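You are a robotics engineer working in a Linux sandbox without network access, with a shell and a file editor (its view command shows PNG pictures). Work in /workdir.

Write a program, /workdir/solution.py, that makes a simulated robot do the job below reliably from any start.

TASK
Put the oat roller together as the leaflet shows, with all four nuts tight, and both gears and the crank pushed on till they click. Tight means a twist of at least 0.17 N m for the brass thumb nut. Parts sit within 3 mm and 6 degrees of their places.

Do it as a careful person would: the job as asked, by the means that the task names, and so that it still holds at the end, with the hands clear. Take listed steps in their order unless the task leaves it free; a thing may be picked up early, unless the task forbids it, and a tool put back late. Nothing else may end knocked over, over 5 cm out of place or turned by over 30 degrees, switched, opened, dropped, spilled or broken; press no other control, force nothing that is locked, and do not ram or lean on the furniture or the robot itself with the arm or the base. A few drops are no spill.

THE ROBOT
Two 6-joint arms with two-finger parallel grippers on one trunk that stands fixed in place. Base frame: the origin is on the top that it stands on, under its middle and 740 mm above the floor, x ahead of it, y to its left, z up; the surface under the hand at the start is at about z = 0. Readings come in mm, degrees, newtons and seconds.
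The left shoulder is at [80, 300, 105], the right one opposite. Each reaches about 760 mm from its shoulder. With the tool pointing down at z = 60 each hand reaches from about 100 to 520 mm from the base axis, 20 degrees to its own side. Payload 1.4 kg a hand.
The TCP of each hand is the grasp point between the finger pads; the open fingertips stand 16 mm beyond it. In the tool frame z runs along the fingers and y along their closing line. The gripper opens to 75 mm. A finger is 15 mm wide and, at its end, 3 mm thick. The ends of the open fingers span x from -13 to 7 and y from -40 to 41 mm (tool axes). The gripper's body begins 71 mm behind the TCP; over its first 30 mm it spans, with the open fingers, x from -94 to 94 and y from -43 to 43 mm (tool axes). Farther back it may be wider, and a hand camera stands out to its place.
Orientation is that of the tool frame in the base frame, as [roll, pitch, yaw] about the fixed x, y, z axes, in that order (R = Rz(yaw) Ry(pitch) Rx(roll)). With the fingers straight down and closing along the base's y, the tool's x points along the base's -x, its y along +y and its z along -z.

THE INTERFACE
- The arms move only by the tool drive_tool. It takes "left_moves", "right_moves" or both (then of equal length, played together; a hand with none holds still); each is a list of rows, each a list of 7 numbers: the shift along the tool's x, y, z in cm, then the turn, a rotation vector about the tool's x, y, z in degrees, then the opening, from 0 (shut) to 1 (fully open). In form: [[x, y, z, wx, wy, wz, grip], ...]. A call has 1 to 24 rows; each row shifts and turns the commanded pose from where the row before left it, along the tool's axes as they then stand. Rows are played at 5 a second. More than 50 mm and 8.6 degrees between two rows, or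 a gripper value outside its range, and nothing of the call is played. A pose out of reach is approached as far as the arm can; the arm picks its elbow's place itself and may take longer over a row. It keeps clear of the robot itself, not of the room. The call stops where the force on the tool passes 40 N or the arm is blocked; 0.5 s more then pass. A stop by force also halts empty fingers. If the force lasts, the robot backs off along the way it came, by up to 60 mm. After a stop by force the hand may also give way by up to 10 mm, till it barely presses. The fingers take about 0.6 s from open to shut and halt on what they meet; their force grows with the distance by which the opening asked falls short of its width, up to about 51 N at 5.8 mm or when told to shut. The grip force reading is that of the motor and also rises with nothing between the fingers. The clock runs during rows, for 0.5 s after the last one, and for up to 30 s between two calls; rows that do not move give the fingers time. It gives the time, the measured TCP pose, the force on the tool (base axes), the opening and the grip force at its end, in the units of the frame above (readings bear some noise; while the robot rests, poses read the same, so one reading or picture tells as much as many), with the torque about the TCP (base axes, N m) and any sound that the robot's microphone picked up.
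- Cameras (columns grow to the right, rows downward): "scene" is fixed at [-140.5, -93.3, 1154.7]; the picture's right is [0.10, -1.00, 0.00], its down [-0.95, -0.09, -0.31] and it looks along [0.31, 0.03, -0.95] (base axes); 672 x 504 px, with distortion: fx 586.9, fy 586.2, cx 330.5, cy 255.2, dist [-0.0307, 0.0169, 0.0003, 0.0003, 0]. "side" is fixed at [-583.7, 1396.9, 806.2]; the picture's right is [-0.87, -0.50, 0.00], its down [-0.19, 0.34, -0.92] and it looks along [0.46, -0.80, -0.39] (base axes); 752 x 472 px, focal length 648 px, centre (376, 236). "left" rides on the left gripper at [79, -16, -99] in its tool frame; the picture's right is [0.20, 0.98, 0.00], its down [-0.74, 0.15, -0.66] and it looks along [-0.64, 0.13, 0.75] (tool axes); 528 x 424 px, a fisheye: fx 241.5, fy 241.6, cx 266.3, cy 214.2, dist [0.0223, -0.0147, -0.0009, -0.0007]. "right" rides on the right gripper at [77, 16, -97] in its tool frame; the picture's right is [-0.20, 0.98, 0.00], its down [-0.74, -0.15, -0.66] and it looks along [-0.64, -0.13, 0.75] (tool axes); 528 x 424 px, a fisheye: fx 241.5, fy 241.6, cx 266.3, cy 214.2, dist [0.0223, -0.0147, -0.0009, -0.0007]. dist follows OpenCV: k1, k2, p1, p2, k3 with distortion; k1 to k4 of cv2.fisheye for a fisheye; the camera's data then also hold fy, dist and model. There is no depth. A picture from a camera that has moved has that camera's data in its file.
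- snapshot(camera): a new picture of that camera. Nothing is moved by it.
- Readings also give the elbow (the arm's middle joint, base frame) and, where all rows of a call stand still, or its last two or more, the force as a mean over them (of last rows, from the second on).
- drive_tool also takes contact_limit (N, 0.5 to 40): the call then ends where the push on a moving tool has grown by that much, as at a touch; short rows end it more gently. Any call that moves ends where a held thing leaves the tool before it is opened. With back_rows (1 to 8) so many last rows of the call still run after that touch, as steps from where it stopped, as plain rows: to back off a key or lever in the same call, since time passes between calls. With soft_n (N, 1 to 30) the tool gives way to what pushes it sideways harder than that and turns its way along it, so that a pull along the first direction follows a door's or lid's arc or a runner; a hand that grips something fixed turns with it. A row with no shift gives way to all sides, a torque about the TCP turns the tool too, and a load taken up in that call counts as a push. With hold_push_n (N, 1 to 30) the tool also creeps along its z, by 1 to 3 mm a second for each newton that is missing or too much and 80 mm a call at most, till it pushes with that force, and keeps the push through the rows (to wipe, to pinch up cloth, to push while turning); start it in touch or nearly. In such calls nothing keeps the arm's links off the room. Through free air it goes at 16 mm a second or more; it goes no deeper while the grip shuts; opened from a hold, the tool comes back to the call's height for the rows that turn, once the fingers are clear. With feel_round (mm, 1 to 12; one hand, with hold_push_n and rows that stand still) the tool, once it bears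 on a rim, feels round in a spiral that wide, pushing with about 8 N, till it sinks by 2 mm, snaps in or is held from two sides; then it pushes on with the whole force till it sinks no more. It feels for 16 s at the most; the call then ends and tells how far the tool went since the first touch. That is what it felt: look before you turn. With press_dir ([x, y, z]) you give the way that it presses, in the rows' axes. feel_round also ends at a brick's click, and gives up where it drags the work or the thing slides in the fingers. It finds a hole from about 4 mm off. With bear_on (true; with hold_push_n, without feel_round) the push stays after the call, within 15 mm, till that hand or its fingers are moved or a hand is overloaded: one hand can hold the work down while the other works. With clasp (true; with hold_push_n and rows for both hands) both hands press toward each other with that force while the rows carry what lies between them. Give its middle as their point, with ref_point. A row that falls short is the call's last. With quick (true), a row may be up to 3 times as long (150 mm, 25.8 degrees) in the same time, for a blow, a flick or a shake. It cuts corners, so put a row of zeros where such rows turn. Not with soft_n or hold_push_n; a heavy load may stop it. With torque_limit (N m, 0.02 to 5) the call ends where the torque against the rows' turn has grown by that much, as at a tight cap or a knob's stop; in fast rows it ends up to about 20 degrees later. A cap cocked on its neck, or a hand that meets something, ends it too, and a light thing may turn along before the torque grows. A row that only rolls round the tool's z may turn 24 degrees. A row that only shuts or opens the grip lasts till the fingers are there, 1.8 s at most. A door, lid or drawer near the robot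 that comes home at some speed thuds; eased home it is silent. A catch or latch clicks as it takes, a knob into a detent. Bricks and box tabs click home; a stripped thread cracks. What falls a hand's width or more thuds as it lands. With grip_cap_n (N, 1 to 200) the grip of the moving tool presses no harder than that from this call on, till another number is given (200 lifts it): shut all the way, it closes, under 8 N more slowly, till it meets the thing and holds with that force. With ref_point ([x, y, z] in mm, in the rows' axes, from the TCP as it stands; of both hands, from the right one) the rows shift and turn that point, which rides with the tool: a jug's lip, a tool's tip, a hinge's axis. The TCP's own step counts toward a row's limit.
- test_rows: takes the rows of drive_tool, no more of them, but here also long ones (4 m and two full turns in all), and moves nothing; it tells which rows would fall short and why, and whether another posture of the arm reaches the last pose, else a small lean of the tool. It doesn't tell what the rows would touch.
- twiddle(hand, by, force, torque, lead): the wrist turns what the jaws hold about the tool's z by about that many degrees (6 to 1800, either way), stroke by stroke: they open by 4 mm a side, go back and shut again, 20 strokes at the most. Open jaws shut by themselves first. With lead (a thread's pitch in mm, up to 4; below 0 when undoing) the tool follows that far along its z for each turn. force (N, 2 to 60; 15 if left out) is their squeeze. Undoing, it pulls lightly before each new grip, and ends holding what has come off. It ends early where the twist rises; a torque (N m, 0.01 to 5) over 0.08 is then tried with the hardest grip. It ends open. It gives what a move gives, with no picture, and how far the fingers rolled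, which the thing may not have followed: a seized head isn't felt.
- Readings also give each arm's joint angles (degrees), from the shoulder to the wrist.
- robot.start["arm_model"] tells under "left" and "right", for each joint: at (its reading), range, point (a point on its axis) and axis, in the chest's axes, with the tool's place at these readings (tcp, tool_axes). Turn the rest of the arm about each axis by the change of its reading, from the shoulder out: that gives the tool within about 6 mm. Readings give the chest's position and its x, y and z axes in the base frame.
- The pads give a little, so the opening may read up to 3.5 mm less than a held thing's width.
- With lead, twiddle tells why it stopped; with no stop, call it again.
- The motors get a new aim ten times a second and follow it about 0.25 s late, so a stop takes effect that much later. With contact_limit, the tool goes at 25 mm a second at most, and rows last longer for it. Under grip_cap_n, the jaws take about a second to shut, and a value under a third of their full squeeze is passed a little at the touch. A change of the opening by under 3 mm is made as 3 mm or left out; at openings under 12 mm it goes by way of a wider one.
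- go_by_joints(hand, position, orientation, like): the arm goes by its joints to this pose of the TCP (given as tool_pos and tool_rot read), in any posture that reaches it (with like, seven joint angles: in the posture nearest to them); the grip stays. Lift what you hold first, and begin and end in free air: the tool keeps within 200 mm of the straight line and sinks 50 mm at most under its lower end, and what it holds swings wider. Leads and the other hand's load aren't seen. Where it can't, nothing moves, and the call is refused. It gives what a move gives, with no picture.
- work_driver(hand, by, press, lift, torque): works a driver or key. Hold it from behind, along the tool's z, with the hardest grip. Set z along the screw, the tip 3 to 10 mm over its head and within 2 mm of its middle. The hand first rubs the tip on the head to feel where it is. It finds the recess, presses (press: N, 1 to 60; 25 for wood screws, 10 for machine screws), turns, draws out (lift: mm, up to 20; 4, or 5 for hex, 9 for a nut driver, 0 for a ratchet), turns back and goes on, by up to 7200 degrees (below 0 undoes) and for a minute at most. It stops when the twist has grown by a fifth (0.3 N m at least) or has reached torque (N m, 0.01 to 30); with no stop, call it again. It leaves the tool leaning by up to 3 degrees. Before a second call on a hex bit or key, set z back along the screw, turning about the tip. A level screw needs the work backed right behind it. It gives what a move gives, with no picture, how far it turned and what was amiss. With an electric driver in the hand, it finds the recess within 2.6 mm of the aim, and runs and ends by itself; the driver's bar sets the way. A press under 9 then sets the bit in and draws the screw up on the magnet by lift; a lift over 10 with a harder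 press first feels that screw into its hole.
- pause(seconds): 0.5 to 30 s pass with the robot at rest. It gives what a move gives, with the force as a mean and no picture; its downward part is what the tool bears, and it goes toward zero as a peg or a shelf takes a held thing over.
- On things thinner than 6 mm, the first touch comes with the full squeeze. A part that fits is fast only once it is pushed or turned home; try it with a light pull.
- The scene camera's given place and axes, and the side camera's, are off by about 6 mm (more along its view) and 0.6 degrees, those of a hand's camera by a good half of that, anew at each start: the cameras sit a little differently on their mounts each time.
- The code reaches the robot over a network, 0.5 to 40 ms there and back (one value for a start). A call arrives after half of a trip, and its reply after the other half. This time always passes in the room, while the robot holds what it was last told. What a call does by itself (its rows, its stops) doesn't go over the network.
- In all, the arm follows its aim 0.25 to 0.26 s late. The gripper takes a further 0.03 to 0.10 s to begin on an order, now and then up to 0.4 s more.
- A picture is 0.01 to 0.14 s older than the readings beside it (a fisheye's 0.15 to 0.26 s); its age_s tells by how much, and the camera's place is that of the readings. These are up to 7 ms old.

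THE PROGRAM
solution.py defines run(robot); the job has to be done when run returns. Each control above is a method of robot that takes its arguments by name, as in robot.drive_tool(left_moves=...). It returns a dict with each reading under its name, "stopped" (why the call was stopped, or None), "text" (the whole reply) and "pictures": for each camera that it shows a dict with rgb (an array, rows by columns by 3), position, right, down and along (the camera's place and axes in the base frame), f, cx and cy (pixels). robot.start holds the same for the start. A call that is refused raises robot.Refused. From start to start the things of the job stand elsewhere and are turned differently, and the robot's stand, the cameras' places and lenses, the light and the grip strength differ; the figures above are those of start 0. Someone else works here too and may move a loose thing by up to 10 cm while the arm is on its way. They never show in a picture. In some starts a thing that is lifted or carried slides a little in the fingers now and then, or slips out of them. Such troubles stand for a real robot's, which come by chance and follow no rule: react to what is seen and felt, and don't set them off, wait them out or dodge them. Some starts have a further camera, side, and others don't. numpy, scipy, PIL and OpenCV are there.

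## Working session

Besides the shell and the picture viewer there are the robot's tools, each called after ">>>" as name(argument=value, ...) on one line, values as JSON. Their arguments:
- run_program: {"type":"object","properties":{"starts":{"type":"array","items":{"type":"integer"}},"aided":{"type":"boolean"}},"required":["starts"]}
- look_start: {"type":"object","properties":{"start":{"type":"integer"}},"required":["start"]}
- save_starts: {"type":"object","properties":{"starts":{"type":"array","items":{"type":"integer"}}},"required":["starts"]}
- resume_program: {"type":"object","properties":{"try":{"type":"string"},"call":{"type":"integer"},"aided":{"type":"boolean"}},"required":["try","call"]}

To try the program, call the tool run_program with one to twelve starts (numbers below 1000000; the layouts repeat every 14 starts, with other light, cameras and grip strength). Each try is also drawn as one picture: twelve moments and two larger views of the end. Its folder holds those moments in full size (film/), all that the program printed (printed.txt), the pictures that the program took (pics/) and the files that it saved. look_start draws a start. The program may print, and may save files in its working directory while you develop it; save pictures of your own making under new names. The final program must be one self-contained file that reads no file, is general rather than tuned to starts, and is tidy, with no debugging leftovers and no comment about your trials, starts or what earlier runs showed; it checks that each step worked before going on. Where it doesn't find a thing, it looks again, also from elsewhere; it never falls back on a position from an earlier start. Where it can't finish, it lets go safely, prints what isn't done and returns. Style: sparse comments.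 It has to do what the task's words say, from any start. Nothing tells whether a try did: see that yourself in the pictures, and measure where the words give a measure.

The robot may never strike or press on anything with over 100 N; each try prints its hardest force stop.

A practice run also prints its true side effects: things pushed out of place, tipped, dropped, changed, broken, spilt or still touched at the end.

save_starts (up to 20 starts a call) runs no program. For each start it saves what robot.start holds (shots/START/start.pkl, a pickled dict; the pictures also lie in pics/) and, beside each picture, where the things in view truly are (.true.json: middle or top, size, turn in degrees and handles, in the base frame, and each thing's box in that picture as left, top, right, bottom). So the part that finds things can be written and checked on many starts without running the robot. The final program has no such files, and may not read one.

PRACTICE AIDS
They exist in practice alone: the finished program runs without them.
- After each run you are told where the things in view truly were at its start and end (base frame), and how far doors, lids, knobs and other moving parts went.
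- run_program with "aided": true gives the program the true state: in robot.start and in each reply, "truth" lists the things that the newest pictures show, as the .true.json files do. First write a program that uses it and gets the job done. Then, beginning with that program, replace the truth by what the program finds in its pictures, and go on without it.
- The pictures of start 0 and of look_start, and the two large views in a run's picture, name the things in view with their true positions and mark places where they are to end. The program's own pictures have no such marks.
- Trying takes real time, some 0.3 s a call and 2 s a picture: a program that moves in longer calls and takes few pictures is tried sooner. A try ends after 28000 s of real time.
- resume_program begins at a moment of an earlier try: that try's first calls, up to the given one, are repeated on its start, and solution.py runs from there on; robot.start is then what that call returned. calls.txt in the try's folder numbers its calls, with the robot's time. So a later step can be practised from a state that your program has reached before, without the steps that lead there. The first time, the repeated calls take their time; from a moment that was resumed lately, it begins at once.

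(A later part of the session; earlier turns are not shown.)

```bash
cd /workdir; cat src/g_plan.py src/h_arm.py
```

```text
# ---------------------------------------------------------------- keeping clear

def beads(a, b, radius, count):
    return np.c_[np.linspace(a, b, count), np.full(count, radius)]


LINK_BALLS = ((1, beads((0, 0, 130), (0, 0, 225), 38, 3)), (2, beads((0, 0, 0), (-50, 0, 10), 52, 2)),
              (2, beads((-60, 0, 50), (-60, 0, 245), 38, 6)), (3, beads((0, 0, 0), (0, 0, 74), 42, 3)),
              (3, beads((-55, 0, 74), (-55, 0, 74), 42, 1)))
FIXED_BALLS = np.vstack([beads((0, 0, 5), (0, 0, 25), 48, 2), beads((0, 0, 65), (0, 0, 65), 38, 1),
                         beads((0, 0, 75), (-165, 0, 600), 28, 22), beads((-70, 0, 560), (-110, 0, 780), 80, 4)]
                        + [beads((60, y, 10), (75, y, 110), 52, 4) for y in (-300, 300)])
FOOT_PLATES = np.array([(x, s * y, 4) for s in (-1, 1) for x in range(22, 103, 8) for y in range(200, 401, 8)], float)


def arm_balls(arm, q, hand=True):
    """Centres (..., n, 3) and radii (n) of the spheres round an arm and what it holds."""
    F = arm.links(q)
    sets = [(F[k], balls) for k, balls in LINK_BALLS]
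    if hand:
        tool = F[5] @ shift(*TCP_FROM_WRIST)
        sets.append((tool, hand_shape(5 * int(np.ceil(arm.grip / 5)), arm.chain.sign).balls))
        sets += [(tool @ t.rel, t.shape.balls) for t in arm.world.things if t.parent is arm]
    return np.concatenate([apply(T, b[:, :3]) for T, b in sets], -2), np.concatenate([b[:, 3] for _, b in sets])


class Room:
    """Everything that one arm must keep clear of. `extra` holds (shape, pose) pairs that are not there yet."""

    def __init__(self, arm, skip=(), extra=(), alone=False):
        self.arm, world = arm, arm.world
        solids = [(t.shape, t.pose) for t in world.things if t not in skip and not t.lost and t.parent is not arm]
        P = np.vstack([FOOT_PLATES] + [apply(T, shape.skin[0]) for shape, T in solids + list(extra)])
        self.points = P[P[:, 2] > 2]
        self.tree = cKDTree(self.points)
        others = [] if alone else [np.column_stack(arm_balls(h, h.q)) for h in world.hands if h is not arm]
        self.balls = np.vstack([FIXED_BALLS] + [b + [0, 0, 0, 12] for b in others])
        self.walls = [inv(t.pose)[0] - [0, 0, 0, 230] for t in world.of('leaflet')]

    def ball_gaps(self, q, hand=True):
        C, r = arm_balls(self.arm, q, hand)
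        d = np.minimum(self.tree.query(C, distance_upper_bound=75)[0], C[..., 2])
        for wall in self.walls:
            d = np.minimum(d, -(C @ wall[:3] + wall[3]))
        flat = C.reshape(-1, 3)
        near = self.balls[cKDTree(flat).query(self.balls[:, :3])[0] < self.balls[:, 3] + 75]
        if len(near):
            d = np.minimum(d, (cdist(flat, near[:, :3]) - near[:, 3]).min(1).reshape(d.shape))
        for k in range(4):
            d[..., 13:] = np.minimum(d[..., 13:], np.linalg.norm(C[..., 13:, :] - C[..., k, None, :], axis=-1) - r[k] - 8)
        return np.minimum(d - r, 20)

    def hand_gap(self, T, opening):
        """The least room (mm) round the hand at T; its body counts as nearer than its fingers."""
        shape, I = hand_shape(round(opening), self.arm.chain.sign), inv(T)
        extra = np.where(np.arange(len(shape.solids)) < 6, 0.0, 4.0)
        corners = apply(T, shape.hull)
        gaps = [corners[:, 2].min() - 4 * (shape.hull[corners[:, 2].argmin(), 2] < -20), 12.0]
        P = apply(I, self.points[np.all((self.points > corners.min(0) - 14) & (self.points < corners.max(0) + 14), 1)])
        P = P[np.all((P > shape.hull.min(0) - 14) & (P < shape.hull.max(0) + 14), 1)]
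        if len(P):
            gaps.append((shape.depth(P) - extra).min())
        own = np.column_stack(arm_balls(self.arm, self.arm.joints_for(T, False)[0], False))[:4]
        balls, covers = np.vstack([self.balls, own]), shape.balls
        gaps.append((cdist(apply(I, balls[:, :3]), covers[:, :3]) - balls[:, 3:] - covers[:, 3]).min())
        gaps += [-(corners @ wall[:3] + wall[3]).max() for wall in self.walls]
        return min(gaps)

    def crowding(self, poses, opening, least=1.0):
        """A cost for passing through these tool poses; infinite if something is in the way."""
        room = 12.0
        for T in poses:
            room = min(room, self.hand_gap(T, opening))
            if room < least:
                return np.inf
        room = min(room, self.ball_gaps(self.arm.joints_for(poses, False)[0], False).min())
        return 4 / (room + 1) - 0.3 if room >= least else np.inf

    def best(self, paths, costs, opening, least=1.0, patience=60):
        """Of some paths (n, k, 4, 4) of the tool, the cheapest one that can be followed: (cost, index)."""
        costs = costs + strain(self.arm, paths).max(1)
        found = (np.inf, None)
        for i in np.argsort(costs)[:patience]:
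            if costs[i] >= found[0] - 0.1:
                break
            cost = costs[i] + self.crowding(paths[i], opening, least)
            if cost < found[0]:
                found = (cost, i)
        return found

    def raised(self, q, lift, pull):
        """The posture q with the wrist lifted and drawn toward a middle distance."""
        foot = self.arm.chain.foot
        w = self.arm.chain.frames(q)[3][:3, 3] - foot
        r = w[0] * np.cos(np.radians(q[0])) + w[1] * np.sin(np.radians(self.arm.chain.sign * q[0])) - 20
        w = np.array([r + pull * (210 - r), w[2] + lift])
        d, fore = np.clip(np.linalg.norm(w), 150, 505), np.hypot(*FORE)
        elbow = np.arccos((d * d - UPPER ** 2 - fore ** 2) / (2 * UPPER * fore))
        shoulder = np.degrees(np.arctan2(*w) - np.arctan2(fore * np.sin(elbow), UPPER + fore * np.cos(elbow)))
        elbow = np.degrees(elbow) + STRAIGHT
        return np.clip([q[0], shoulder, elbow, q[1:4].sum() - shoulder - elbow, q[4], q[5]], Q_LOW + 4, Q_HIGH - 4)

    def route(self, a, b):
        """Joint waypoints from a to b that keep clear, or None."""
        ends = self.ball_gaps(np.array([a, b]))
        places = arm_balls(self.arm, np.array([a, b]))[0]

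        def shortfall(Q, margin):
            C = arm_balls(self.arm, Q)[0]
            need = [gaps - 2 + 0.2 * np.maximum(np.linalg.norm(C - c, axis=-1) - 45, 0) for gaps, c in zip(ends, places)]
            return np.max(np.minimum(np.minimum(*need), margin) - self.ball_gaps(Q))

        def clear(p, q, margin):
            key = p.tobytes(), q.tobytes(), margin
            if key not in tried:
                Q = np.linspace(p, q, int(span(p, q) / 14) + 2)
                tried[key] = all(shortfall(part, margin) <= 0 for part in (Q[2::5], Q) if len(part))
            return tried[key]

        def span(p, q):
            return np.abs(p - q) @ [6.5, 6, 5, 3.5, 2.5, 1.8]

        def exits(q):
            back, margin = self.arm.chain.inverse(self.arm.chain.forward(q) @ shift(z=-50))
            lifted = [self.raised(q, lift, pull) for lift in (40, 90, 150, 230) for pull in (0, 0.35, 1)]
            return [q] + lifted + [back] * int(margin > 2)

        tried, rng, ups = {}, np.random.default_rng(0), (exits(a), exits(b))
        ways = [[a, p, q, b] for p, q in product(*ups)]
        for _ in range(200):
            p, q = (up[rng.integers(len(up))] for up in ups)
            between = p + rng.random(6) * (q - p) + rng.normal(size=6) * [8, 0, 0, 25, 25, 25]
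            ways.append([a, p, self.raised(between, rng.uniform(0, 150), rng.random()), q, b])
        ways.sort(key=lambda w: sum(map(span, w, w[1:])) + 1000 * len(w))
        for margin, way in product((16, 6), ways):
            if all(clear(p, q, margin) for p, q in sorted(zip(way, way[1:]), key=lambda leg: span(*leg))):
                return np.array(way)
        return None


def strain(arm, poses):
    """A cost for tool poses near the joints' limits; infinite beyond them."""
    margin = arm.joints_for(poses, False)[1]
    return np.where(margin > 2.5, 8 / np.maximum(margin, 2.5), np.inf)


# ---------------------------------------------------------------- ways to hold things

class Grip:
    def __init__(self, tool, centre, width, cost):
        self.tool, self.centre, self.width, self.cost = tool, np.array(centre, float), width, cost

    def opening(self, spare):
        return max(self.width + 2 * spare, 13)


def grips(centre, closing, width, leans, depth, cost=0.0, flips=(0, 180)):
    """Grips from above (along the thing's -z), the contact `depth` beyond the TCP."""
    anchor = pose(np.array([np.cross(closing, (0, 0, -1)), closing, (0, 0, -1)]).T, centre)
    return [Grip(anchor @ rz(flip) @ ry(lean) @ shift(z=-depth), centre, width, cost + (lean / 55) ** 2)
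            for flip in flips for lean in leans]


@lru_cache(None)
def grips_of(kind):
    X, Y, leans = (1, 0, 0), (0, 1, 0), (-55, -47, -40, -30, -15, 0, 15, 30, 45)
    out = []
    if kind == 'frame':
        for y in (-36, -18, 0, 18, 36):
            out += grips((0, y, 68), X, 15.8, leans, 7, abs(y) / 30)
    elif kind == 'box':
        out = grips((0, -70.5, 22), X, 18.8, leans, 7) + grips((0, -74.5, 23), X, 18.8, leans, 9, 0.5)
    elif kind in ROLLERS:
        for x, (depth, cost) in product((-8, 0, 8), ((8, 0), (12.5, 0.6))):
            out += grips((x, 0, 0), Y, 31, leans, depth, cost + abs(x) / 30)
    elif kind == 'bar':
        for y in (-46, -41, 41, 46):
            out += grips((0, y, 6.5), X, 16, leans[3:-1], 12) + grips((0, y, 8), X, 16, leans, 13.5, 0.5)
    elif kind == 'nut':
        out = grips((0, 0, 9.5), X, 23.5, leans[3:-1], 10, 0, (0,)) + grips((0, 0, 11), X, 23.5, leans, 13, 0.3, (0,))
    elif kind in ROUND:
        width = 35 if kind == 'white gear' else 27.5
        out = grips((0, 0, 7.5), X, width, leans[3:-1], 12, 0, (0,)) + grips((0, 0, 9), X, width, leans, 13.5, 0.3, (0,))
    elif kind == 'crank':
        lying = [grips((14, -z, 0), X, 6, leans, 10, z / 50) for z in (24, 32)] + [grips((40, -55, 0), Y, 22, leans, 9, 1)]
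        for g, side in product(sum(lying, []), (90, -90)):
            turned = rx(90) if side > 0 else rx(90) @ ry(180) @ shift(-2 * g.centre[0])
            out.append(Grip(turned @ g.tool, apply(turned, g.centre), g.width, g.cost))
    elif kind == 'hopper':
        for k in (-20, 0, 20):
            out += grips((k, 44.5, 71.5), Y, 3, leans, 11.5, abs(k) / 30) + grips((52.5, k, 71.5), X, 3, leans, 11.5, 0.2 + abs(k) / 30)
    elif kind == 'lid':
        for az in range(0, 180, 15):
            out += grips((0, 0, 24), rz(az)[:3, 0], 25, leans, 8, 0, (0,))
    elif kind == 'base':
        for at, az in product(STUDS, range(0, 360, 30)):
            out += grips((*at, 100), rz(az)[:3, 0], 5.8, (-60, -45, -30, -15, 0), 2, 0, (0,))
    own = shape_of(kind).skin[0]
    return [g for g in out if hand_shape(round(g.width + 1.6)).depth(apply(inv(g.tool), own)).min() > 0.1]


@lru_cache(None)
def symmetries(kind):
    if kind in ROLLERS:
        return rx(np.arange(0, 360, 10.0))
    return rz(np.arange(0, 360, 15.0 if kind in ROUND else 180.0 if kind in ('bar', 'hopper', 'lid') else 360.0))


# ---------------------------------------------------------------- moving an arm

UP = np.array([0.0, 0.0, 1.0])
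STIFFNESS = np.array([300, 440, 400, 11, 14.5, 11]) * np.pi / 180


class Trouble(Exception):
    """A step did not work; it may be tried again."""


class Arm(ArmModel):
    """`aim` is the commanded pose as far as it is known, `target` the readings it should lead to."""

    def __init__(self, robot, world, side):
        super().__init__(world, side)
        self.robot, self.heard = robot, ''
        self.read(robot.start)
        self.target, self.aim, self.grip = self.q, self.chain.forward(self.q), self.opening
        self.push = None

    def read(self, reply):
        R = Rotation.from_euler('xyz', reply[self.side + '_tool_rot'], degrees=True).as_matrix()
        self.q = self.chain.inverse(pose(R, reply[self.side + '_tool_pos']))[0]
        self.opening = reply[self.side + '_opening']
        self.force = np.array(reply.get(self.side + '_mean force', reply[self.side + '_force']), float)
        self.torque = np.array(reply[self.side + '_wrist_torque'], float)
        self.stopped = reply.get('stopped')
        self.heard += reply.get('text', '').lower()
        self.note(reply)  #D

    @property
    def held(self):
        return next((t for t in self.world.things if t.parent is self), None)

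    def give(self, q, push=None):
        """How far the soft joints must be aimed beyond q to carry the load and put a (point, force) on it."""
        loads = [push] if push else []
        if self.held and self.load:
            loads.append((apply(self.held.rel, self.held.shape.middle), self.load * UP))
        return sum((self.chain.effort(q, *load) for load in loads), np.zeros(np.shape(q))) / STIFFNESS

    def resync(self):
        self.target, self.push = self.q, None
        self.aim = self.chain.forward(self.q + self.give(self.q))

    def play(self, aims, grips, **options):
        rows = []
        for B, grip in zip(aims, grips):
            d, a = gap(self.aim, B)
            count, A = int(max(d / 48, a / 8.3)) + 1, self.aim
            for k in range(count):
                C = blend(A, B, (k + 1) / count)
                step, self.aim = twist_of(inv(self.aim) @ C), C
                rows.append([*map(float, step[3:] / 10), *map(float, np.degrees(step[:3])), min(grip, 75) / 75])
        self.grip = grips[-1]
        calls = -(-len(rows) // 24)
        for k in range(calls):
            part = rows[k * len(rows) // calls:(k + 1) * len(rows) // calls]
            reply = self.robot.drive_tool(**{self.side + '_moves': part}, **options)
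            self.read(reply)
            if self.stopped or 'out of reach' in reply['text']:
                self.stopped = self.stopped or 'out of reach'
                self.resync()
                return False
        return True

    def follow(self, way, pace=35, trust=0.5, push=None, grip=None, rest=2, **options):
        """Goes through joint waypoints; in free air, `trust` of the remaining error is learnt."""
        way = [self.target, *way]
        Q = np.vstack([np.linspace(a, b, int(np.abs(a - b).max()) + 2) for a, b in zip(way, way[1:])])
        share = np.linspace(0, 1, len(Q))[:, None]
        Q = Q + share * self.give(Q, push) + (1 - share) * self.give(Q, self.push)
        T = self.chain.forward(Q)
        turns = np.degrees(np.linalg.norm(log_rot(np.swapaxes(T[:-1, :3, :3], 1, 2) @ T[1:, :3, :3]), axis=1))
        time = np.cumsum(np.r_[0, np.maximum(np.linalg.norm(np.diff(T[:, :3, 3], axis=0), axis=1) / pace,
                                             turns / min(7.5, pace / 2)) + 1e-9])
        count = int(time[-1] + 1 + 1.2 * (time[-1] > 1))
        speed = np.minimum(np.minimum(np.arange(count), np.arange(count)[::-1]) + 1, 2.0)
        at = np.cumsum(speed) / speed.sum() * time[-1]
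        aims = self.chain.forward(np.stack([np.interp(at, time, joint) for joint in Q.T], -1))
        aims = [*aims, *[aims[-1]] * rest]
        self.target, self.push = way[-1], push
        if not self.play(aims, [self.grip if grip is None else grip] * len(aims), **options):
            return False
        self.aim = blend(self.aim, self.chain.forward(self.q + self.give(self.q, push)), trust)
        return True

    def line(self, T, pace=12, **options):
        A = self.tool_at(self.target)
        count = int(max(gap(A, T)) / 5) + 1
        Q, margin = self.joints_for(np.array([blend(A, T, (k + 1) / count) for k in range(count)]))
        if margin.min() < -3:
            raise Trouble('a pose is out of reach')
        return self.follow(np.clip(Q, Q_LOW - 1, Q_HIGH + 1), pace, **options)

    def settle(self, T, point, free=UP, within=0.35):
        """Brings a point of the tool frame to where T has it; along `free` a larger error is let pass."""
        for _ in range(5):
            error = apply(self.pose, point) - apply(T, point)
            if np.linalg.norm(error - 0.65 * free * (error @ free)) < within and gap(self.pose, T)[1] < 0.5:
                break
            self.line(T, trust=0.6)
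        log('settle', np.round(error, 2))  #D

    def travel(self, q, grip=None):
        self.grip = max(self.grip, grip or 0)
        way = Room(self).route(self.target, q)
        if way is None:
            raise Trouble('no clear way for the %s arm' % self.side)
        if not self.follow(way[1:], 32 if self.held else 42, grip=grip):
            raise Trouble('the %s arm was stopped on its way: %s' % (self.side, self.stopped))

    def fingers(self, opening, **options):
        return self.play([self.aim] * 2, [opening] * 2, **options)

    def look(self, things=None):
        self.view = View(self.robot.snapshot(camera=self.side)['pictures'][self.side])
        self.forget_play(np.exp(-np.abs(self.q - self.seen_at).max() / 15))
        self.seen_at = self.q
        before = self.camera  #D
        tracks = self.world.observe(self, self.view, things, self.held is None and self.opening > 12)
        self.looks += any(t.thing.match > 0.38 for t in tracks if t.thing in self.world.things)
        self.drawn(tracks, before)  #D
```

```bash
cd /workdir; cat src/i_job.py src/j_kit.py
```

```text
# ---------------------------------------------------------------- carrying things

class Place:
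    """Where a thing is to go: it comes in against `out` and first meets its seat `entry` before the goal."""

    def __init__(self, goal, out=UP, entry=0.0, turns=None, upright=False):
        self.goal, self.out, self.entry, self.turns, self.upright = goal, out, entry, turns, upright

    def at(self, distance, goal=None):
        return moved(self.goal if goal is None else goal, self.out * distance)

    def goals(self, kind):
        return self.goal @ (symmetries(kind) if self.turns is None else self.turns)

    def paths(self, G):
        return np.stack([G, self.at(self.entry / 2, G), G @ shift(z=-18), G @ shift(z=-36), self.at(self.entry + 16, G)], -3)


def pick_paths(G):
    return np.stack([G, G @ shift(z=-18), G @ shift(z=-42), moved(G, 22 * UP)], -3)


def slant(paths):
    """A cost for a tilted closing line; infinite where the hand would dip into the table."""
    low = apply(paths[:, 0], hand_shape(20, 1.0).hull)[..., 2].min(-1)
    return np.where(low > -3, 0.6 * paths[:, 0, 2, 1] ** 2, np.inf)


class Choices:
    """What each grip would cost one arm at one end of a carry; the exact cost is worked out on demand."""

    def __init__(self, room, grips, paths, spares):
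        self.room, self.grips, self.paths, self.spares, self.known = room, grips, paths, spares, {}
        self.costs = slant(paths.reshape(-1, *paths.shape[2:])).reshape(paths.shape[:2])
        self.bound = (self.costs + strain(room.arm, paths).max(-1)).min(1)

    def exact(self, i):
        """Cost, index of the path, and the room to leave beside each finger."""
        if i not in self.known:
            for k, spare in enumerate(self.spares):
                cost, j = self.room.best(self.paths[i], self.costs[i], self.grips[i].opening(spare))
                self.known[i] = cost + k, j, spare
                if j is not None:
                    break
        return self.known[i]

    def some(self, count):
        """Indices of workable grips, spread over the cheaper ones."""
        order = [i for i in np.argsort(self.bound + [g.cost for g in self.grips]) if self.bound[i] < np.inf]
        return list(islice((i for i in order if self.exact(i)[0] < np.inf), count))


def pick_choices(room, kind, T, grips):
    tools = np.array([g.tool for g in grips])[:, None]
    return Choices(room, grips, pick_paths(T @ symmetries(kind) @ tools), (6, 3))


def place_choices(room, kind, place, grips):
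    tools = np.array([g.tool for g in grips])[:, None]
    choices = Choices(room, grips, place.paths(place.goals(kind) @ tools), (3.5, 2))
    if place.upright:
        choices.bound[tools[:, 0, 2, 2] > -0.99] = np.inf
    return choices


def cheapest(first, second):
    """The grip that serves both ends of a carry best: (cost, index)."""
    own = np.array([g.cost for g in first.grips])
    bound, found = own + first.bound + second.bound, (np.inf, None)
    for i in np.argsort(bound):
        if bound[i] >= found[0] - 0.3:
            break
        cost = own[i] + second.exact(i)[0]
        if cost + first.bound[i] < found[0] and cost + first.exact(i)[0] < found[0]:
            found = cost + first.exact(i)[0], i
    return found


class Hands:
    """Picking up and putting down."""

    def __init__(self, robot):
        self.robot, self.world = robot, World()
        self.arms = [Arm(robot, self.world, side) for side in ('left', 'right')]

    def park(self, arm, yaws=(-20, -50, 10, -80, 40)):
        for yaw in yaws:
            q = np.array([yaw, -28, 95, 55, 90, 0.0])
            if np.abs(arm.target - q).max() < 1 or Room(arm).ball_gaps(q[None]).min() > 15:
                return arm.travel(q) if np.abs(arm.target - q).max() >= 1 else None

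    def clear_for(self, arm):
        for other in self.arms:
            if other is not arm:
                self.park(other)

    def sight(self, arm, thing):
        arm.look()
        if (thing.match or 0) < 0.38:
            raise Trouble('the %s is not where it was' % thing.kind)

    def pick(self, arm, thing, choices, i):
        _, j, spare = choices.exact(i)
        grip, turn = choices.grips[i], symmetries(thing.kind)[j]
        tool, centre = turn @ grip.tool, apply(turn, grip.centre)
        contact = apply(inv(tool), centre)
        log('PICK', thing.kind, arm.side, np.round(thing.pose[:3, 3]), 'tool z', np.round((thing.pose @ tool)[:3, 2], 2), 'x', np.round((thing.pose @ tool)[:3, 0], 2), 'centre', grip.centre, 'cost', grip.cost, choices.exact(i))  #D
        self.clear_for(arm)
        arm.travel(arm.joints_for(thing.pose @ tool @ shift(z=-42))[0], grip.opening(spare))
        self.world.loosen(thing, spread((0, 0, 1), (1, 1, 0)), pose(thing.pose[:3, :3].T, thing.shape.middle))
        self.sight(arm, thing)
        arm.line(thing.pose @ tool @ shift(z=-18))
        self.sight(arm, thing)
        arm.line(thing.pose @ tool, 8)
        arm.settle(thing.pose @ tool, contact, within=0.6)
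        self.world.hand_over(thing, arm)
        arm.fingers(0)
        arm.grip, lying = 0, thing.pose
        log('closed', arm.opening, 'for', grip.width, 'rel', np.round(twist_of(inv(tool) @ inv(thing.rel)) * [57.3, 57.3, 57.3, 1, 1, 1], 1))  #D
        if not grip.width - 4.5 < arm.opening < grip.width + 2.5 or arm.opening < 0.8:
            self.let_go(arm, grip.opening(spare), None)
            raise Trouble('the grip on the %s failed' % thing.kind)
        axes = pose(tool[:3, :3], centre)
        self.world.loosen(thing, spread((1.5, 0.5, 1.5), (0.4, 1.5, 0.4)), axes)
        self.world.pin(thing, inv(tool), spread((0.5, 20, 0.5), (20, 0.2, 20)), axes)
        arm.load, arm.hold = WEIGHT.get(thing.kind, 0.3), Grip(tool, centre, grip.width, grip.cost)
        arm.line(moved(arm.pose, 22 * UP), 8, rest=2)
        self.check_hold(arm, 1.0)

    def check_hold(self, arm, slip):
        thing = arm.held
        self.world.loosen(thing, spread((0.2, 1.5 * slip, 0.2), (slip, 0.1, slip)), pose(arm.hold.tool[:3, :3], arm.hold.centre))
        arm.look()
        log('in hand', np.round(twist_of(inv(arm.hold.tool) @ inv(thing.rel)) * [57.3, 57.3, 57.3, 1, 1, 1], 1), thing.match, 'F', arm.force, arm.torque)  #D

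    def let_go(self, arm, opening, parent):
        thing = arm.held
        self.world.hand_over(thing, parent)
        arm.load = 0.0
        arm.target = arm.q
        arm.play([arm.chain.forward(arm.q)] * 3, [arm.grip, opening, opening])
        self.world.loosen(thing, spread(0.7, 0.7))
        arm.line(arm.pose @ shift(z=-36), 8)

    def carry(self, arm, place):
        """Brings the held thing to just before its place; returns the goal chosen and the room beside the fingers."""
        thing = arm.held
        grip = Grip(inv(thing.rel), arm.hold.centre, arm.hold.width, 0)
        cost, j, spare = place_choices(Room(arm, alone=True), thing.kind, place, [grip]).exact(0)
        if j is None:
            raise Trouble('the %s cannot be put in place as it is held' % thing.kind)
        turn = inv(place.goal) @ place.goals(thing.kind)[j]
        log('CARRY', thing.kind, cost, 'tool z', np.round((place.goal @ turn @ grip.tool)[:3, 2], 2))  #D
        arm.travel(arm.joints_for(place.at(place.entry + 16) @ turn @ grip.tool)[0])
        self.check_hold(arm, 1.5)
        return turn, spare

    def set_down(self, arm, T):
        thing, place = arm.held, Place(T, turns=np.eye(4)[None])
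        _, spare = self.carry(arm, place)
        arm.line(place.at(-1.5) @ inv(thing.rel), 4, trust=0)
        self.let_go(arm, arm.hold.opening(spare), None)
        self.world.put_on_table(thing, T, 2, 3)
        arm.look()

    def insert(self, arm, locate, bite=5):
        """Feeds the held thing into the place that `locate` gives from what is known; True once it has entered."""
        thing = arm.held
        turn, spare = self.carry(arm, locate())
        for offset in ((0, 0), (0, 0), (1, 0), (-0.5, 0.9), (-0.5, -0.9), (0.9, 1.6), (-1.8, 0), (0.9, -1.6)):
            for _ in range(2):
                place = locate()
                T = place.at(place.entry + 3) @ turn @ inv(thing.rel)
                arm.line(T, 6)
                arm.look()
                place = locate()
                if gap(T @ thing.rel, place.at(place.entry + 3) @ turn)[0] < 1.5:
                    break
            side = unit(np.cross(place.out, (0.1, 1, 0.1)))
            aside = offset[0] * side + offset[1] * np.cross(place.out, side)
            T = moved(place.at(place.entry + 2.5), aside) @ turn @ inv(thing.rel)
            arm.line(T)
            arm.settle(T, thing.rel[:3, 3], place.out)
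            before = arm.force
            depth = min(bite, place.entry)
            arm.line(moved(T, -place.out * (2.5 + depth)), 1.5, trust=0, rest=2)
            left = (thing.pose[:3, 3] - place.goal[:3, 3]) @ place.out
            log('bite', offset, 'left', round(left, 1), 'of', place.entry, 'F', arm.force - before, arm.torque, 'off', np.round(twist_of(inv(place.goal @ turn) @ thing.pose) * [57.3, 57.3, 57.3, 1, 1, 1], 1))  #D
            if left < place.entry - depth + 1.8 and (arm.force - before) @ place.out < 5:
                return turn, spare
            arm.line(T, 3, trust=0)
        raise Trouble('the %s does not go in' % thing.kind)


# ---------------------------------------------------------------- the job

class Job(Hands):
    @property
    def base(self):
        return self.world.of('base')[0]

    def loose(self, kind):
        return [t for t in self.world.of(kind) if not t.fitted]

    def options(self, things, places):
        """Direct carries as (cost, arm, thing, pick choices, grip index, place index), cheapest first."""
        found = []
        for arm in self.arms:
            room = Room(arm, alone=True)
            grips = grips_of(things[0].kind)
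            picks = [pick_choices(room, t.kind, t.pose, grips) for t in things]
            for (thing, first), (k, place) in product(zip(things, picks), enumerate(places)):
                if first.bound.min() < np.inf:
                    cost, i = cheapest(first, place_choices(Room(arm, (thing,), alone=True), thing.kind, place, grips))
                    if i is not None:
                        found.append((cost, arm, thing, first, i, k))
        return sorted(found, key=lambda f: f[0])

    def free_spots(self, thing):
        """Middles of clear places on the table, which surely reaches as far as things stand on it."""
        stands = np.array([t.middle[:2] for t in self.world.things if not t.lost] + [(60, 300), (60, -300), (0, 0)])
        edges = ConvexHull(stands).equations
        grid = np.array(list(product(range(60, 640, 30), range(-660, 661, 30))), float)
        grid = grid[(grid @ edges[:, :2].T + edges[:, 2]).max(1) < -25]
        room = Room(self.arms[0], (thing,), alone=True)
        taken = cKDTree(np.vstack([room.points[:, :2], FIXED_BALLS[:3, :2]]))
        space = np.minimum(taken.query(grid)[0], np.linalg.norm(grid, axis=1) - 50) - thing.shape.radius
        return grid[space > 14], space[space > 14]

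    def relay(self, thing, places):
        """Sets a thing down where a hand can take it on to one of the places."""
        kind, grips = thing.kind, grips_of(thing.kind)
        spots, space = self.free_spots(thing)
        spin = rz(np.arange(0, 1 if kind in ROUND else 360, 20.0))
        lying = shift(*-thing.middle[:2]) @ thing.pose
        stops = (np.array([shift(*s) for s in spots])[:, None] @ spin @ lying).reshape(-1, 4, 4)
        cost = np.repeat(20 / np.minimum(space, 70), len(spin))
        legs = [[], []]
        for arm in self.arms:
            room = Room(arm, (thing,), alone=True)
            first = pick_choices(Room(arm, alone=True), kind, thing.pose, grips)
            legs[0] += [(arm, room, first, i, first.exact(i)[0]) for i in first.some(8)]
            for place in places:
                last = place_choices(room, kind, place, grips)
                legs[1] += [(arm, room, last, i, last.exact(i)[0]) for i in last.some(8)]
        log('relay', kind, [len(l) for l in legs], len(stops))  #D
        if not legs[0] or not legs[1]:
            raise Trouble('the %s cannot be %s' % (kind, 'put in place' if legs[0] else 'reached'))
        turns = symmetries(kind)[::3] if kind in ROUND else symmetries(kind)[:1] if kind in ROLLERS else symmetries(kind)
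        tables = []
        for leg in legs:
            table = []
            for arm, _, _, i, known in leg:
                G = stops[:, None] @ turns @ grips[i].tool
                table.append(known + grips[i].cost + np.maximum(strain(arm, G), strain(arm, G @ shift(z=-42))).min(1))
            tables.append(np.array(table))
        cost += tables[0].min(0) + tables[1].min(0)
        for s in np.argsort(cost)[:40]:
            if cost[s] == np.inf:
                break
            (arm, room, first, i, _), (taker, _, _, k, _) = (leg[t[:, s].argmin()] for leg, t in zip(legs, tables))
            then = Room(taker, (thing,), [(thing.shape, stops[s])], True)
            there = place_choices(room, kind, Place(stops[s]), [grips[i]]).exact(0)
            if there[1] is not None and pick_choices(then, kind, stops[s], [grips[k]]).exact(0)[1] is not None:
                self.pick(arm, thing, first, i)
                return self.set_down(arm, stops[s])
        raise Trouble('no place to set the %s down' % kind)

    def fetch(self, things, locators):
        """Gets one of the things into a hand that can put it in one of the places."""
        for _ in range(3):
            places = [locate() for locate in locators]
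            found = self.options(things, places)
            if found:
                _, arm, thing, first, i, k = found[0]
                self.pick(arm, thing, first, i)
                return arm, thing, k
            self.relay(min(things, key=lambda t: np.linalg.norm(t.middle - places[0].goal[:3, 3])), places)
        raise Trouble('the %s cannot be brought to its place' % things[0].kind)

    def seat(self, rel, entry, out=UP, **more):
        return lambda: Place(self.base.pose @ rel, self.base.pose[:3, :3] @ out, entry, **more)

    def drop_in(self, things, locators, play):
        """Fits a part that only needs lowering into its place."""
        arm, thing, k = self.fetch(things, locators)
        turn, spare = self.insert(arm, locators[k])
        place = locators[k]()
        arm.line(place.at(-1.5) @ turn @ inv(thing.rel), 6, trust=0, rest=2)
        log('down', 'F', arm.force, arm.torque, 'off', np.round(twist_of(inv(place.goal @ turn) @ thing.pose) * [57.3, 57.3, 57.3, 1, 1, 1], 1))  #D
        self.let_go(arm, arm.hold.opening(spare), self.base)
        goal = inv(self.base.pose) @ place.goal @ turn
        self.world.pin(thing, goal, play)
        arm.look()
        log('SEATED', thing.kind, thing.match, np.round(twist_of(inv(goal) @ thing.rel) * [57.3, 57.3, 57.3, 1, 1, 1], 1))  #D
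        thing.fitted = True
        return k

    def each(self, kind, locators, play):
        locators = list(locators)
        while locators:
            locators.pop(self.drop_in(self.loose(kind), locators, play))

    def frames(self):
        self.each('frame', [self.seat(rz(a) @ shift(STUD_X, 0, PLATE), STUD_TOP - PLATE) for a in (0, 180)], spread((0.1, 0.1, 0.8), (0.6, 0.6, 0.1)))

    def box(self):
        self.each('box', [self.seat(shift(0, -1, PLATE), FRAME_TOP - PLATE)], spread((0.1, 0.1, 1), (1, 1, 0.1)))

    def rollers(self):
        for kind, y in (('fluted roller', -ROLLER_Y), ('black roller', ROLLER_Y)):
            self.each(kind, [self.seat(shift(0, y, SHAFT_Z), 21)], spread((50, 0.2, 0.5), (0.7, 0.5, 0.2)))

    def bars(self):
        self.each('bar', [self.seat(shift(a * STUD_X, 0, FRAME_TOP), STUD_TOP - FRAME_TOP) for a in (-1, 1)], spread((0.2, 0.2, 0.7), (0.5, 0.5, 0.1)))
```

```bash
cd /workdir; cat src/z_dev.py e.py mock.py truthpose.py mk.sh dev.py tr.py vw.py; ls runs runs/009_start4 runs/009_start4/ov; cat runs/009_start4/log.txt | tail -80
```

```text
import pickle, time, os, traceback
np.set_printoptions(suppress=True, linewidth=250, precision=2)
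LOG = None
T0 = time.time()


def log(*a):
    global LOG
    LOG = LOG or open('log.txt', 'w')
    print('%d %.0f' % (Counter.n, time.time() - T0), *a, file=LOG, flush=True)


class Counter:
    n, pics, truth = 0, 0, {}

    def __init__(self, robot):
        self.robot, self.start, self.Refused = robot, robot.start, robot.Refused

    def __getattr__(self, name):
        def call(**kw):
            r = getattr(self.robot, name)(**kw)
            Counter.n += 1
            Counter.last = r
            return r
        return call


def note(self, reply):
    odd = [l for l in reply.get('text', '').split('\n') if l and not l.startswith(('left_', 'right_', 'chest', 'clock', 'picture')) and 'joints allow' not in l]
    if odd and 'pictures' in reply and not reply['pictures']: log('   !', odd)


def drawn(self, tracks, before):
    log('  look', self.side, 'pic%d' % Counter.n, np.round(gap(before, self.camera), 1), ' '.join('%s%.0f' % (getattr(t.thing, 'kind', 'F')[:3], t.quality * 100) for t in tracks))
    os.makedirs('ov', exist_ok=True)
    im = cv2.resize((255 * (self.view.rgb[..., ::-1] / 255) ** 0.7).astype(np.uint8), None, fx=2, fy=2, interpolation=cv2.INTER_CUBIC)
    for t in tracks:
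        for p in t.uv: im[int(np.clip(2 * p[1] + 1, 0, 847)), int(np.clip(2 * p[0] + 1, 0, 1055))] = (0, 255, 0) if t.quality > 0.38 else (0, 0, 255)
    cv2.imwrite('ov/%d.jpg' % Counter.n, im, [1, 92])


Arm.note, Arm.drawn = note, drawn


class Saver(pickle.Pickler):
    def persistent_id(self, o):
        if isinstance(o, Counter): return 'robot'
        if isinstance(o, View): return 'none'
        if isinstance(o, type) and globals().get(o.__name__) is o and o.__module__ == Job.__module__: return 'class ' + o.__name__
        if isinstance(o, Shape): return 'shape ' + next(k for k in list(COUNT) + list(ROLLERS) if shape_of(k) is o)


class Loader(pickle.Unpickler):
    def persistent_load(self, k):
        return self.robot if k == 'robot' else None if k == 'none' else globals()[k[6:]] if k.startswith('class') else shape_of(k[6:])


def checkpoint(job, name):
    log('CHECKPOINT', name, 'call', Counter.n)
    with open('ck_%s.pkl' % name, 'wb') as f: Saver(f).dump((job, Counter.n))


def restore(path, robot):
    l = Loader(open(path, 'rb')); l.robot = robot
    job, Counter.n = l.load()
    return job


def aided_start(job, robot):
    things = {(t['name'], tuple(t['centre'])): t for t in robot.start['truth']}
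    for i in range(14):
        known = {(t['name'], tuple(t['centre'])): t for f in glob.glob('/workdir/shots/%d/pics/*.true.json' % i) + glob.glob('/workdir/shots/%d/pics/*.true.json' % (i + 14)) for t in json.load(open(f))['things']}
        if len(set(known) & set(things)) > 5: things.update(known); break
    rng = np.random.default_rng(0)
    for k, T in true_world(list(things.values())):
        t = Thing(job.world, k, T); job.world.things.append(t); job.world.put_on_table(t, moved(T, np.r_[rng.normal(size=2) * 1.5, 0]), 2, 2)
    log('things', len(job.world.things))


import glob, json
def run(robot):
    robot=Counter(robot)
    try:
        job=Job(robot); aided_start(job,robot)
        t=Thing(job.world,'leaflet',shift(621,77,0)@rz(-1)); job.world.things.append(t)
        for a in job.arms:
            a.look(); a.look()
        for step in ('frames','box','rollers','bars'):
            getattr(job,step)(); checkpoint(job,step)
    except Exception: log(traceback.format_exc())
# kinematic stand-in for the robot: no pictures, perfect tracking; for debugging the planner
exec(open('dev.py').read())
import os; os.makedirs('/tmp/mock',exist_ok=True)
class Mock:
    class Refused(Exception): pass
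    def __init__(s,st):
        s.start=st; s.T={k:T_of(st,k) for k in('left','right')}; s.g={k:75. for k in s.T}; s.job=None; s.rows=0
    def reply(s):
        r={'text':'','stopped':None,'pictures':{}}
        for k,T in s.T.items():
            r.update({k+'_tool_pos':T[:3,3].copy(),k+'_tool_rot':Rotation.from_matrix(T[:3,:3]).as_euler('xyz',degrees=True),k+'_opening':s.g[k],k+'_force':[0,0,0],k+'_wrist_torque':[0,0,0]})
        return r
    def drive_tool(s,**kw):
        for k in s.T:
            for r in kw.get(k+'_moves',[]):
                assert np.linalg.norm(r[:3])<=5 and np.linalg.norm(r[3:6])<=8.6
                s.T[k]=nudge(s.T[k],np.r_[np.radians(r[3:6]),np.array(r[:3])*10]); s.g[k]=r[6]*75; s.rows+=1
                if r[6]==0: s.g[k]=s.width
        return s.reply()
def fake_look(self,things=None):
    Counter.pics+=1
    for t in self.world.things: t.match=0.9
Arm.look=fake_look
STIFFNESS=STIFFNESS*1e4
_pick=Hands.pick
def pick(self,arm,thing,choices,i):
    self.robot.robot.width=choices.grips[i].width; return _pick(self,arm,thing,choices,i)
Hands.pick=pick
def log(*a):
    if a[0] not in('settle','closed','in hand','bite','down'): print('%d %.1f'%(Counter.n,time.time()-T0),*a)
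def mock_job(i,leaf):
    st=start(i); st['truth']=truth(i); robot=Counter(Mock(st)); job=Job(robot); aided_start(job,robot)
    job.world.things.append(Thing(job.world,'leaflet',leaf)); return job
if __name__=='__main__':
    job=mock_job(4,shift(621,77,0))
    for step in ('frames','box','rollers','bars'): getattr(job,step)()
    print(Counter.pics,job.robot.robot.rows)
KIND={'oat roller base':'base','side frame':'frame','bearing bar':'bar','fluted roller':'fluted roller','black roller':'black roller','oat hopper':'hopper','hopper lid':'lid','flake box':'box','brass gear':'brass gear','white gear':'white gear','roller crank':'crank','brass thumb nut':'nut'}
def true_pose(t):
    k=KIND[t['name']]; x,y,z=t['centre']; a=t['yaw']
    if k=='frame': return shift(x,y,0)@rz(a)@shift(-7)
    if k=='box': return shift(x,y,0)@rz(a)@shift(0,10.5)
    if k=='fluted roller': return shift(x,y,25.5)@rz(a+90)@shift(-14)
    if k=='black roller': return shift(x,y,25.5)@rz(a+90)@shift(-7)
    if k=='crank': return shift(x,y,11)@rz(a-90)@rx(90)@shift(-30.5,0,27.5)
    return shift(x,y,0)@rz(a)
def true_world(tr):
    W=[(KIND[t['name']],true_pose(t)) for t in tr if t['name'] in KIND]; d=dict(W)
    if 'fluted roller' in d and 'black roller' in d:
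        c=(d['fluted roller'][:3,3]+d['black roller'][:3,3])/2; W.append(('cradle',pose(d['fluted roller'][:3,:3],[c[0],c[1],0])))
    return W
cat src/*.py truthpose.py e.py > solution.py
import glob,pickle,time,json,sys
for f in sorted(glob.glob('/workdir/src/*.py')): exec(compile(open(f).read(),f,'exec'))
from tr import *
np.set_printoptions(suppress=True,linewidth=200,precision=2)
exec(open('/workdir/truthpose.py').read())
def T_of(o,s): return pose(Rotation.from_euler('xyz',o[s+'_tool_rot'],degrees=True).as_matrix(),o[s+'_tool_pos'])
def tile(ims,n):
    ims=list(ims)
    while len(ims)%n: ims.append(ims[0]*0)
    return np.vstack([np.hstack(ims[i:i+n]) for i in range(0,len(ims),n)])
def gam(im,g=0.7): return (255*(im/255.)**g).astype(np.uint8)
import json,glob,pickle,numpy as np
def truth(i):
    T={}
    for f in glob.glob(f'shots/{i}/pics/*.true.json'):
        for t in json.load(open(f))['things']:
            T[(t['name'],tuple(t['centre']))]=t
    return sorted(T.values(),key=lambda t:t['name'])
def start(i): return pickle.load(open(f'shots/{i}/start.pkl','rb'))
if __name__=='__main__':
    ab={'oat roller base':'BASE','side frame':'fr','bearing bar':'bar','fluted roller':'flu','black roller':'blk','oat hopper':'hop','hopper lid':'lid','flake box':'box','brass gear':'bg','white gear':'wg','roller crank':'crk','brass thumb nut':'nut'}
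    for i in range(14):
        s=start(i)
        print(i,list(s['pictures']),'cam',s['pictures']['scene']['position'],round(s['pictures']['scene']['f']),s['pictures']['scene']['rgb'].shape[:2],s['pictures']['left']['rgb'].shape[:2],round(s['pictures']['left']['f']),s['pictures']['left'].get('model'))
        print('   ',' '.join(f"{ab.get(t['name'],t['name'])}({t['centre'][0]:.0f},{t['centre'][1]:.0f},{t['yaw']:.0f})" for t in truth(i)))
exec(open('src/a_geom.py').read())
import pickle
from scipy.optimize import least_squares
def rect(pic,Pc,fov=50,size=440,up=None):
    "pinhole view centred on the camera-frame point Pc"
    L=Lens(pic); z=unit(Pc); u=np.array([0,1.,0]) if up is None else up
    x=unit(np.cross(-u,z)); y=np.cross(z,x); f=size/2/np.tan(np.radians(fov/2))
    g=(np.mgrid[:size,:size]-size/2)/f
    m=L.project(z+g[1][...,None]*x+g[0][...,None]*y).astype(np.float32)
    return cv2.remap(pic['rgb'][...,::-1].copy(),m[...,0],m[...,1],cv2.INTER_CUBIC)
def tile(ims,n):
    ims=list(ims)
    while len(ims)%n: ims.append(ims[0]*0)
    return np.vstack([np.hstack(ims[i:i+n]) for i in range(0,len(ims),n)])
def gam(im,g=0.7): return (255*(im/255.)**g).astype(np.uint8)
runs:
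002_start0
003_start0
004_start0
005_start0
005_start14
007_start0
008_start4
009_start4

runs/009_start4:
calls.txt
film
film.png
log.txt
ov
pics
printed.txt
solution.py

runs/009_start4/ov:
1.jpg
15.jpg
17.jpg
19.jpg
2.jpg
3.jpg
30.jpg
33.jpg
35.jpg
4.jpg
42.jpg
45.jpg
49.jpg
51.jpg
53.jpg
7.jpg
9.jpg
0 0 things 17
1 2   look left pic1 [10.5  3.2] bar88 fra88 bar89 box70 nut98 nut95 F72
2 3   look left pic2 [0.2 0. ] bar91 fra89 bar87 box69 nut98 nut96 F71
3 5   look right pic3 [3.  2.3] bas83 bar98 flu100 bla66 hop79 lid85 box84 whi64 nut95 cra74 F93
4 7   look right pic4 [0.1 0. ] bas83 bar98 flu100 bla69 hop80 lid93 box84 whi62 nut97 cra72 F93
4 9 PICK frame left [ 106. -101.    0.] tool z [ 0.11 -0.72 -0.68] x [-0.11  0.67 -0.73] centre [ 0.  0. 68.] cost 0.7302479338842974 (np.float64(0.4350770009411621), np.int64(0), 6)
7 17   look left pic7 [7.8 1.8] bas71 fra79 flu76 bla59 box69 whi63 cra59 F95
9 20   look left pic9 [1.  0.2] bas65 fra75 bla54 box73 whi64 cra45 F85
12 24 settle [ 0.44 -0.26  0.  ]
13 26 closed 15.9 for 15.8 rel [ 0.1 -0.2  0.  -0.2  0.4  0.2]
15 30   look left pic15 [1.  0.3] bas63 fra74 bla60 box76 whi61 cra61
15 30 in hand [-0.4 -0.3  0.4 -1.4 -0.1 -0. ] 0.7590204700770159 F [ 0.55 -0.49 -4.8 ] [-0.04  0.02  0.01]
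15 31 CARRY frame 0.7079198813368928 tool z [-0.01 -0.73 -0.68]
17 41   look left pic17 [3.1 0.2] bas71 fra79 flu75 bla67 hop72 lid81 cra69
17 41 in hand [-0.4 -0.1  0.3 -1.5 -0.1 -0.1] 0.8063033123096006 F [-3.29  3.3  -5.88] [0.   0.   0.04]
19 45   look left pic19 [1.2 0.2] bas71 fra79 flu84 bla59 hop73 lid83 cra74
25 61 settle [-0.03 -0.72  1.78]
26 66 bite (0, 0) left 99.9 of 106.0 F [ 1.87 -2.45  1.1 ] [-0.01  0.08  0.  ] off [ 0.4  0.3  0.1 -1.1  0.7 99.9]
27 77 down F [1.15 0.2  2.11] [-0.01 -0.01  0.05] off [ 0.1  0.3 -0.  -1.8  1.6  0.4]
30 83   look left pic30 [2.  0.1] bas69 fra54 flu78 bla66 hop73 lid66 box67 whi88 cra63 F95
30 84 SEATED frame 0.5817625025700786 [ 0.1 -0.1  0.3  0.6 -0.3 -0. ]
30 84 relay frame [8, 16] 738
30 84 PICK frame left [469. 261.  -0.] tool z [-0.  0. -1.] x [ 0.08 -1.   -0.  ] centre [ 0.  0. 68.] cost 0.0 (np.float64(2.043166819448217), np.int64(0), 6)
33 95   look left pic33 [0.5 0.3] bar91 fra85 nut95 nut93 F99
35 98   look left pic35 [0.2 0.1] bar91 fra84 nut91 nut95 F92
39 101 settle [ 0.    0.03 -1.07]
40 104 closed 15.9 for 15.8 rel [-0.  -0.3  0.   0.  -0.   1.1]
42 109   look left pic42 [0.2 0.1] bar88 fra78 nut95 nut92
42 109 in hand [-0.1 -0.  -0.  -0.9 -0.1  1.4] 0.8013953437210947 F [-2.61 -0.08 -4.57] [ 0.    0.04 -0.04]
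42 109 CARRY frame 0.5454093736401813 tool z [ 0. -0. -1.]
45 126   look left pic45 [1.9 0.4] bas66 fra73 bar95 fra77 bar93 box72 nut83
45 126 in hand [-0.1 -0.  -0.1 -0.9 -0.1  1.2] 0.797021171770191 F [ 0.63 -0.65 -2.68] [0.01 0.03 0.02]
49 137   look left pic49 [0.7 0.1] bas68 fra74 bar95 fra52 bar89 box73 nut89 F88
49 137 PICK frame left [156.  88.   0.] tool z [-0.17 -0.62 -0.77] x [ 0.2   0.74 -0.64] centre [ 0.  0. 68.] cost 0.5289256198347108 (np.float64(0.5209164275069148), np.int64(0), 6)
51 141   look left pic51 [1.1 0.2] bas68 fra68 bar92 fra56 bar81 box67 F80
53 145   look left pic53 [0.5 0.3] bas65 fra73 bar99 fra59 bar79 box64 F82
57 151 settle [ 0.46  0.02 -0.19]
58 152 closed 18.5 for 15.8 rel [ 0.   0.1 -0.2  0.2  0.4  0.1]
60 155 Traceback (most recent call last):
  File "solution.py", line 1708, in run
    getattr(job,step)(); checkpoint(job,step)
    ~~~~~~~~~~~~~~~~~^^
  File "solution.py", line 1593, in frames
    self.each('frame', [self.seat(rz(a) @ shift(STUD_X, 0, PLATE), STUD_TOP - PLATE) for a in (0, 180)], spread((0.1, 0.1, 0.8), (0.6, 0.6, 0.1)))
    ~~~~~~~~~^^^^^^^^^^^^^^^^^^^^^^^^^^^^^^^^^^^^^^^^^^^^^^^^^^^^^^^^^^^^^^^^^^^^^^^^^^^^^^^^^^^^^^^^^^^^^^^^^^^^^^^^^^^^^^^^^^^^^^^^^^^^^^^^^^^^^
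  File "solution.py", line 1590, in each
    locators.pop(self.drop_in(self.loose(kind), locators, play))
                 ~~~~~~~~~~~~^^^^^^^^^^^^^^^^^^^^^^^^^^^^^^^^^^
  File "solution.py", line 1574, in drop_in
    arm, thing, k = self.fetch(things, locators)
                    ~~~~~~~~~~^^^^^^^^^^^^^^^^^^
  File "solution.py", line 1564, in fetch
    self.pick(arm, thing, first, i)
    ~~~~~~~~~^^^^^^^^^^^^^^^^^^^^^^
  File "solution.py", line 1410, in pick
    raise Trouble('the grip on the %s failed' % thing.kind)
<run_path>.Trouble: the grip on the frame failed
```

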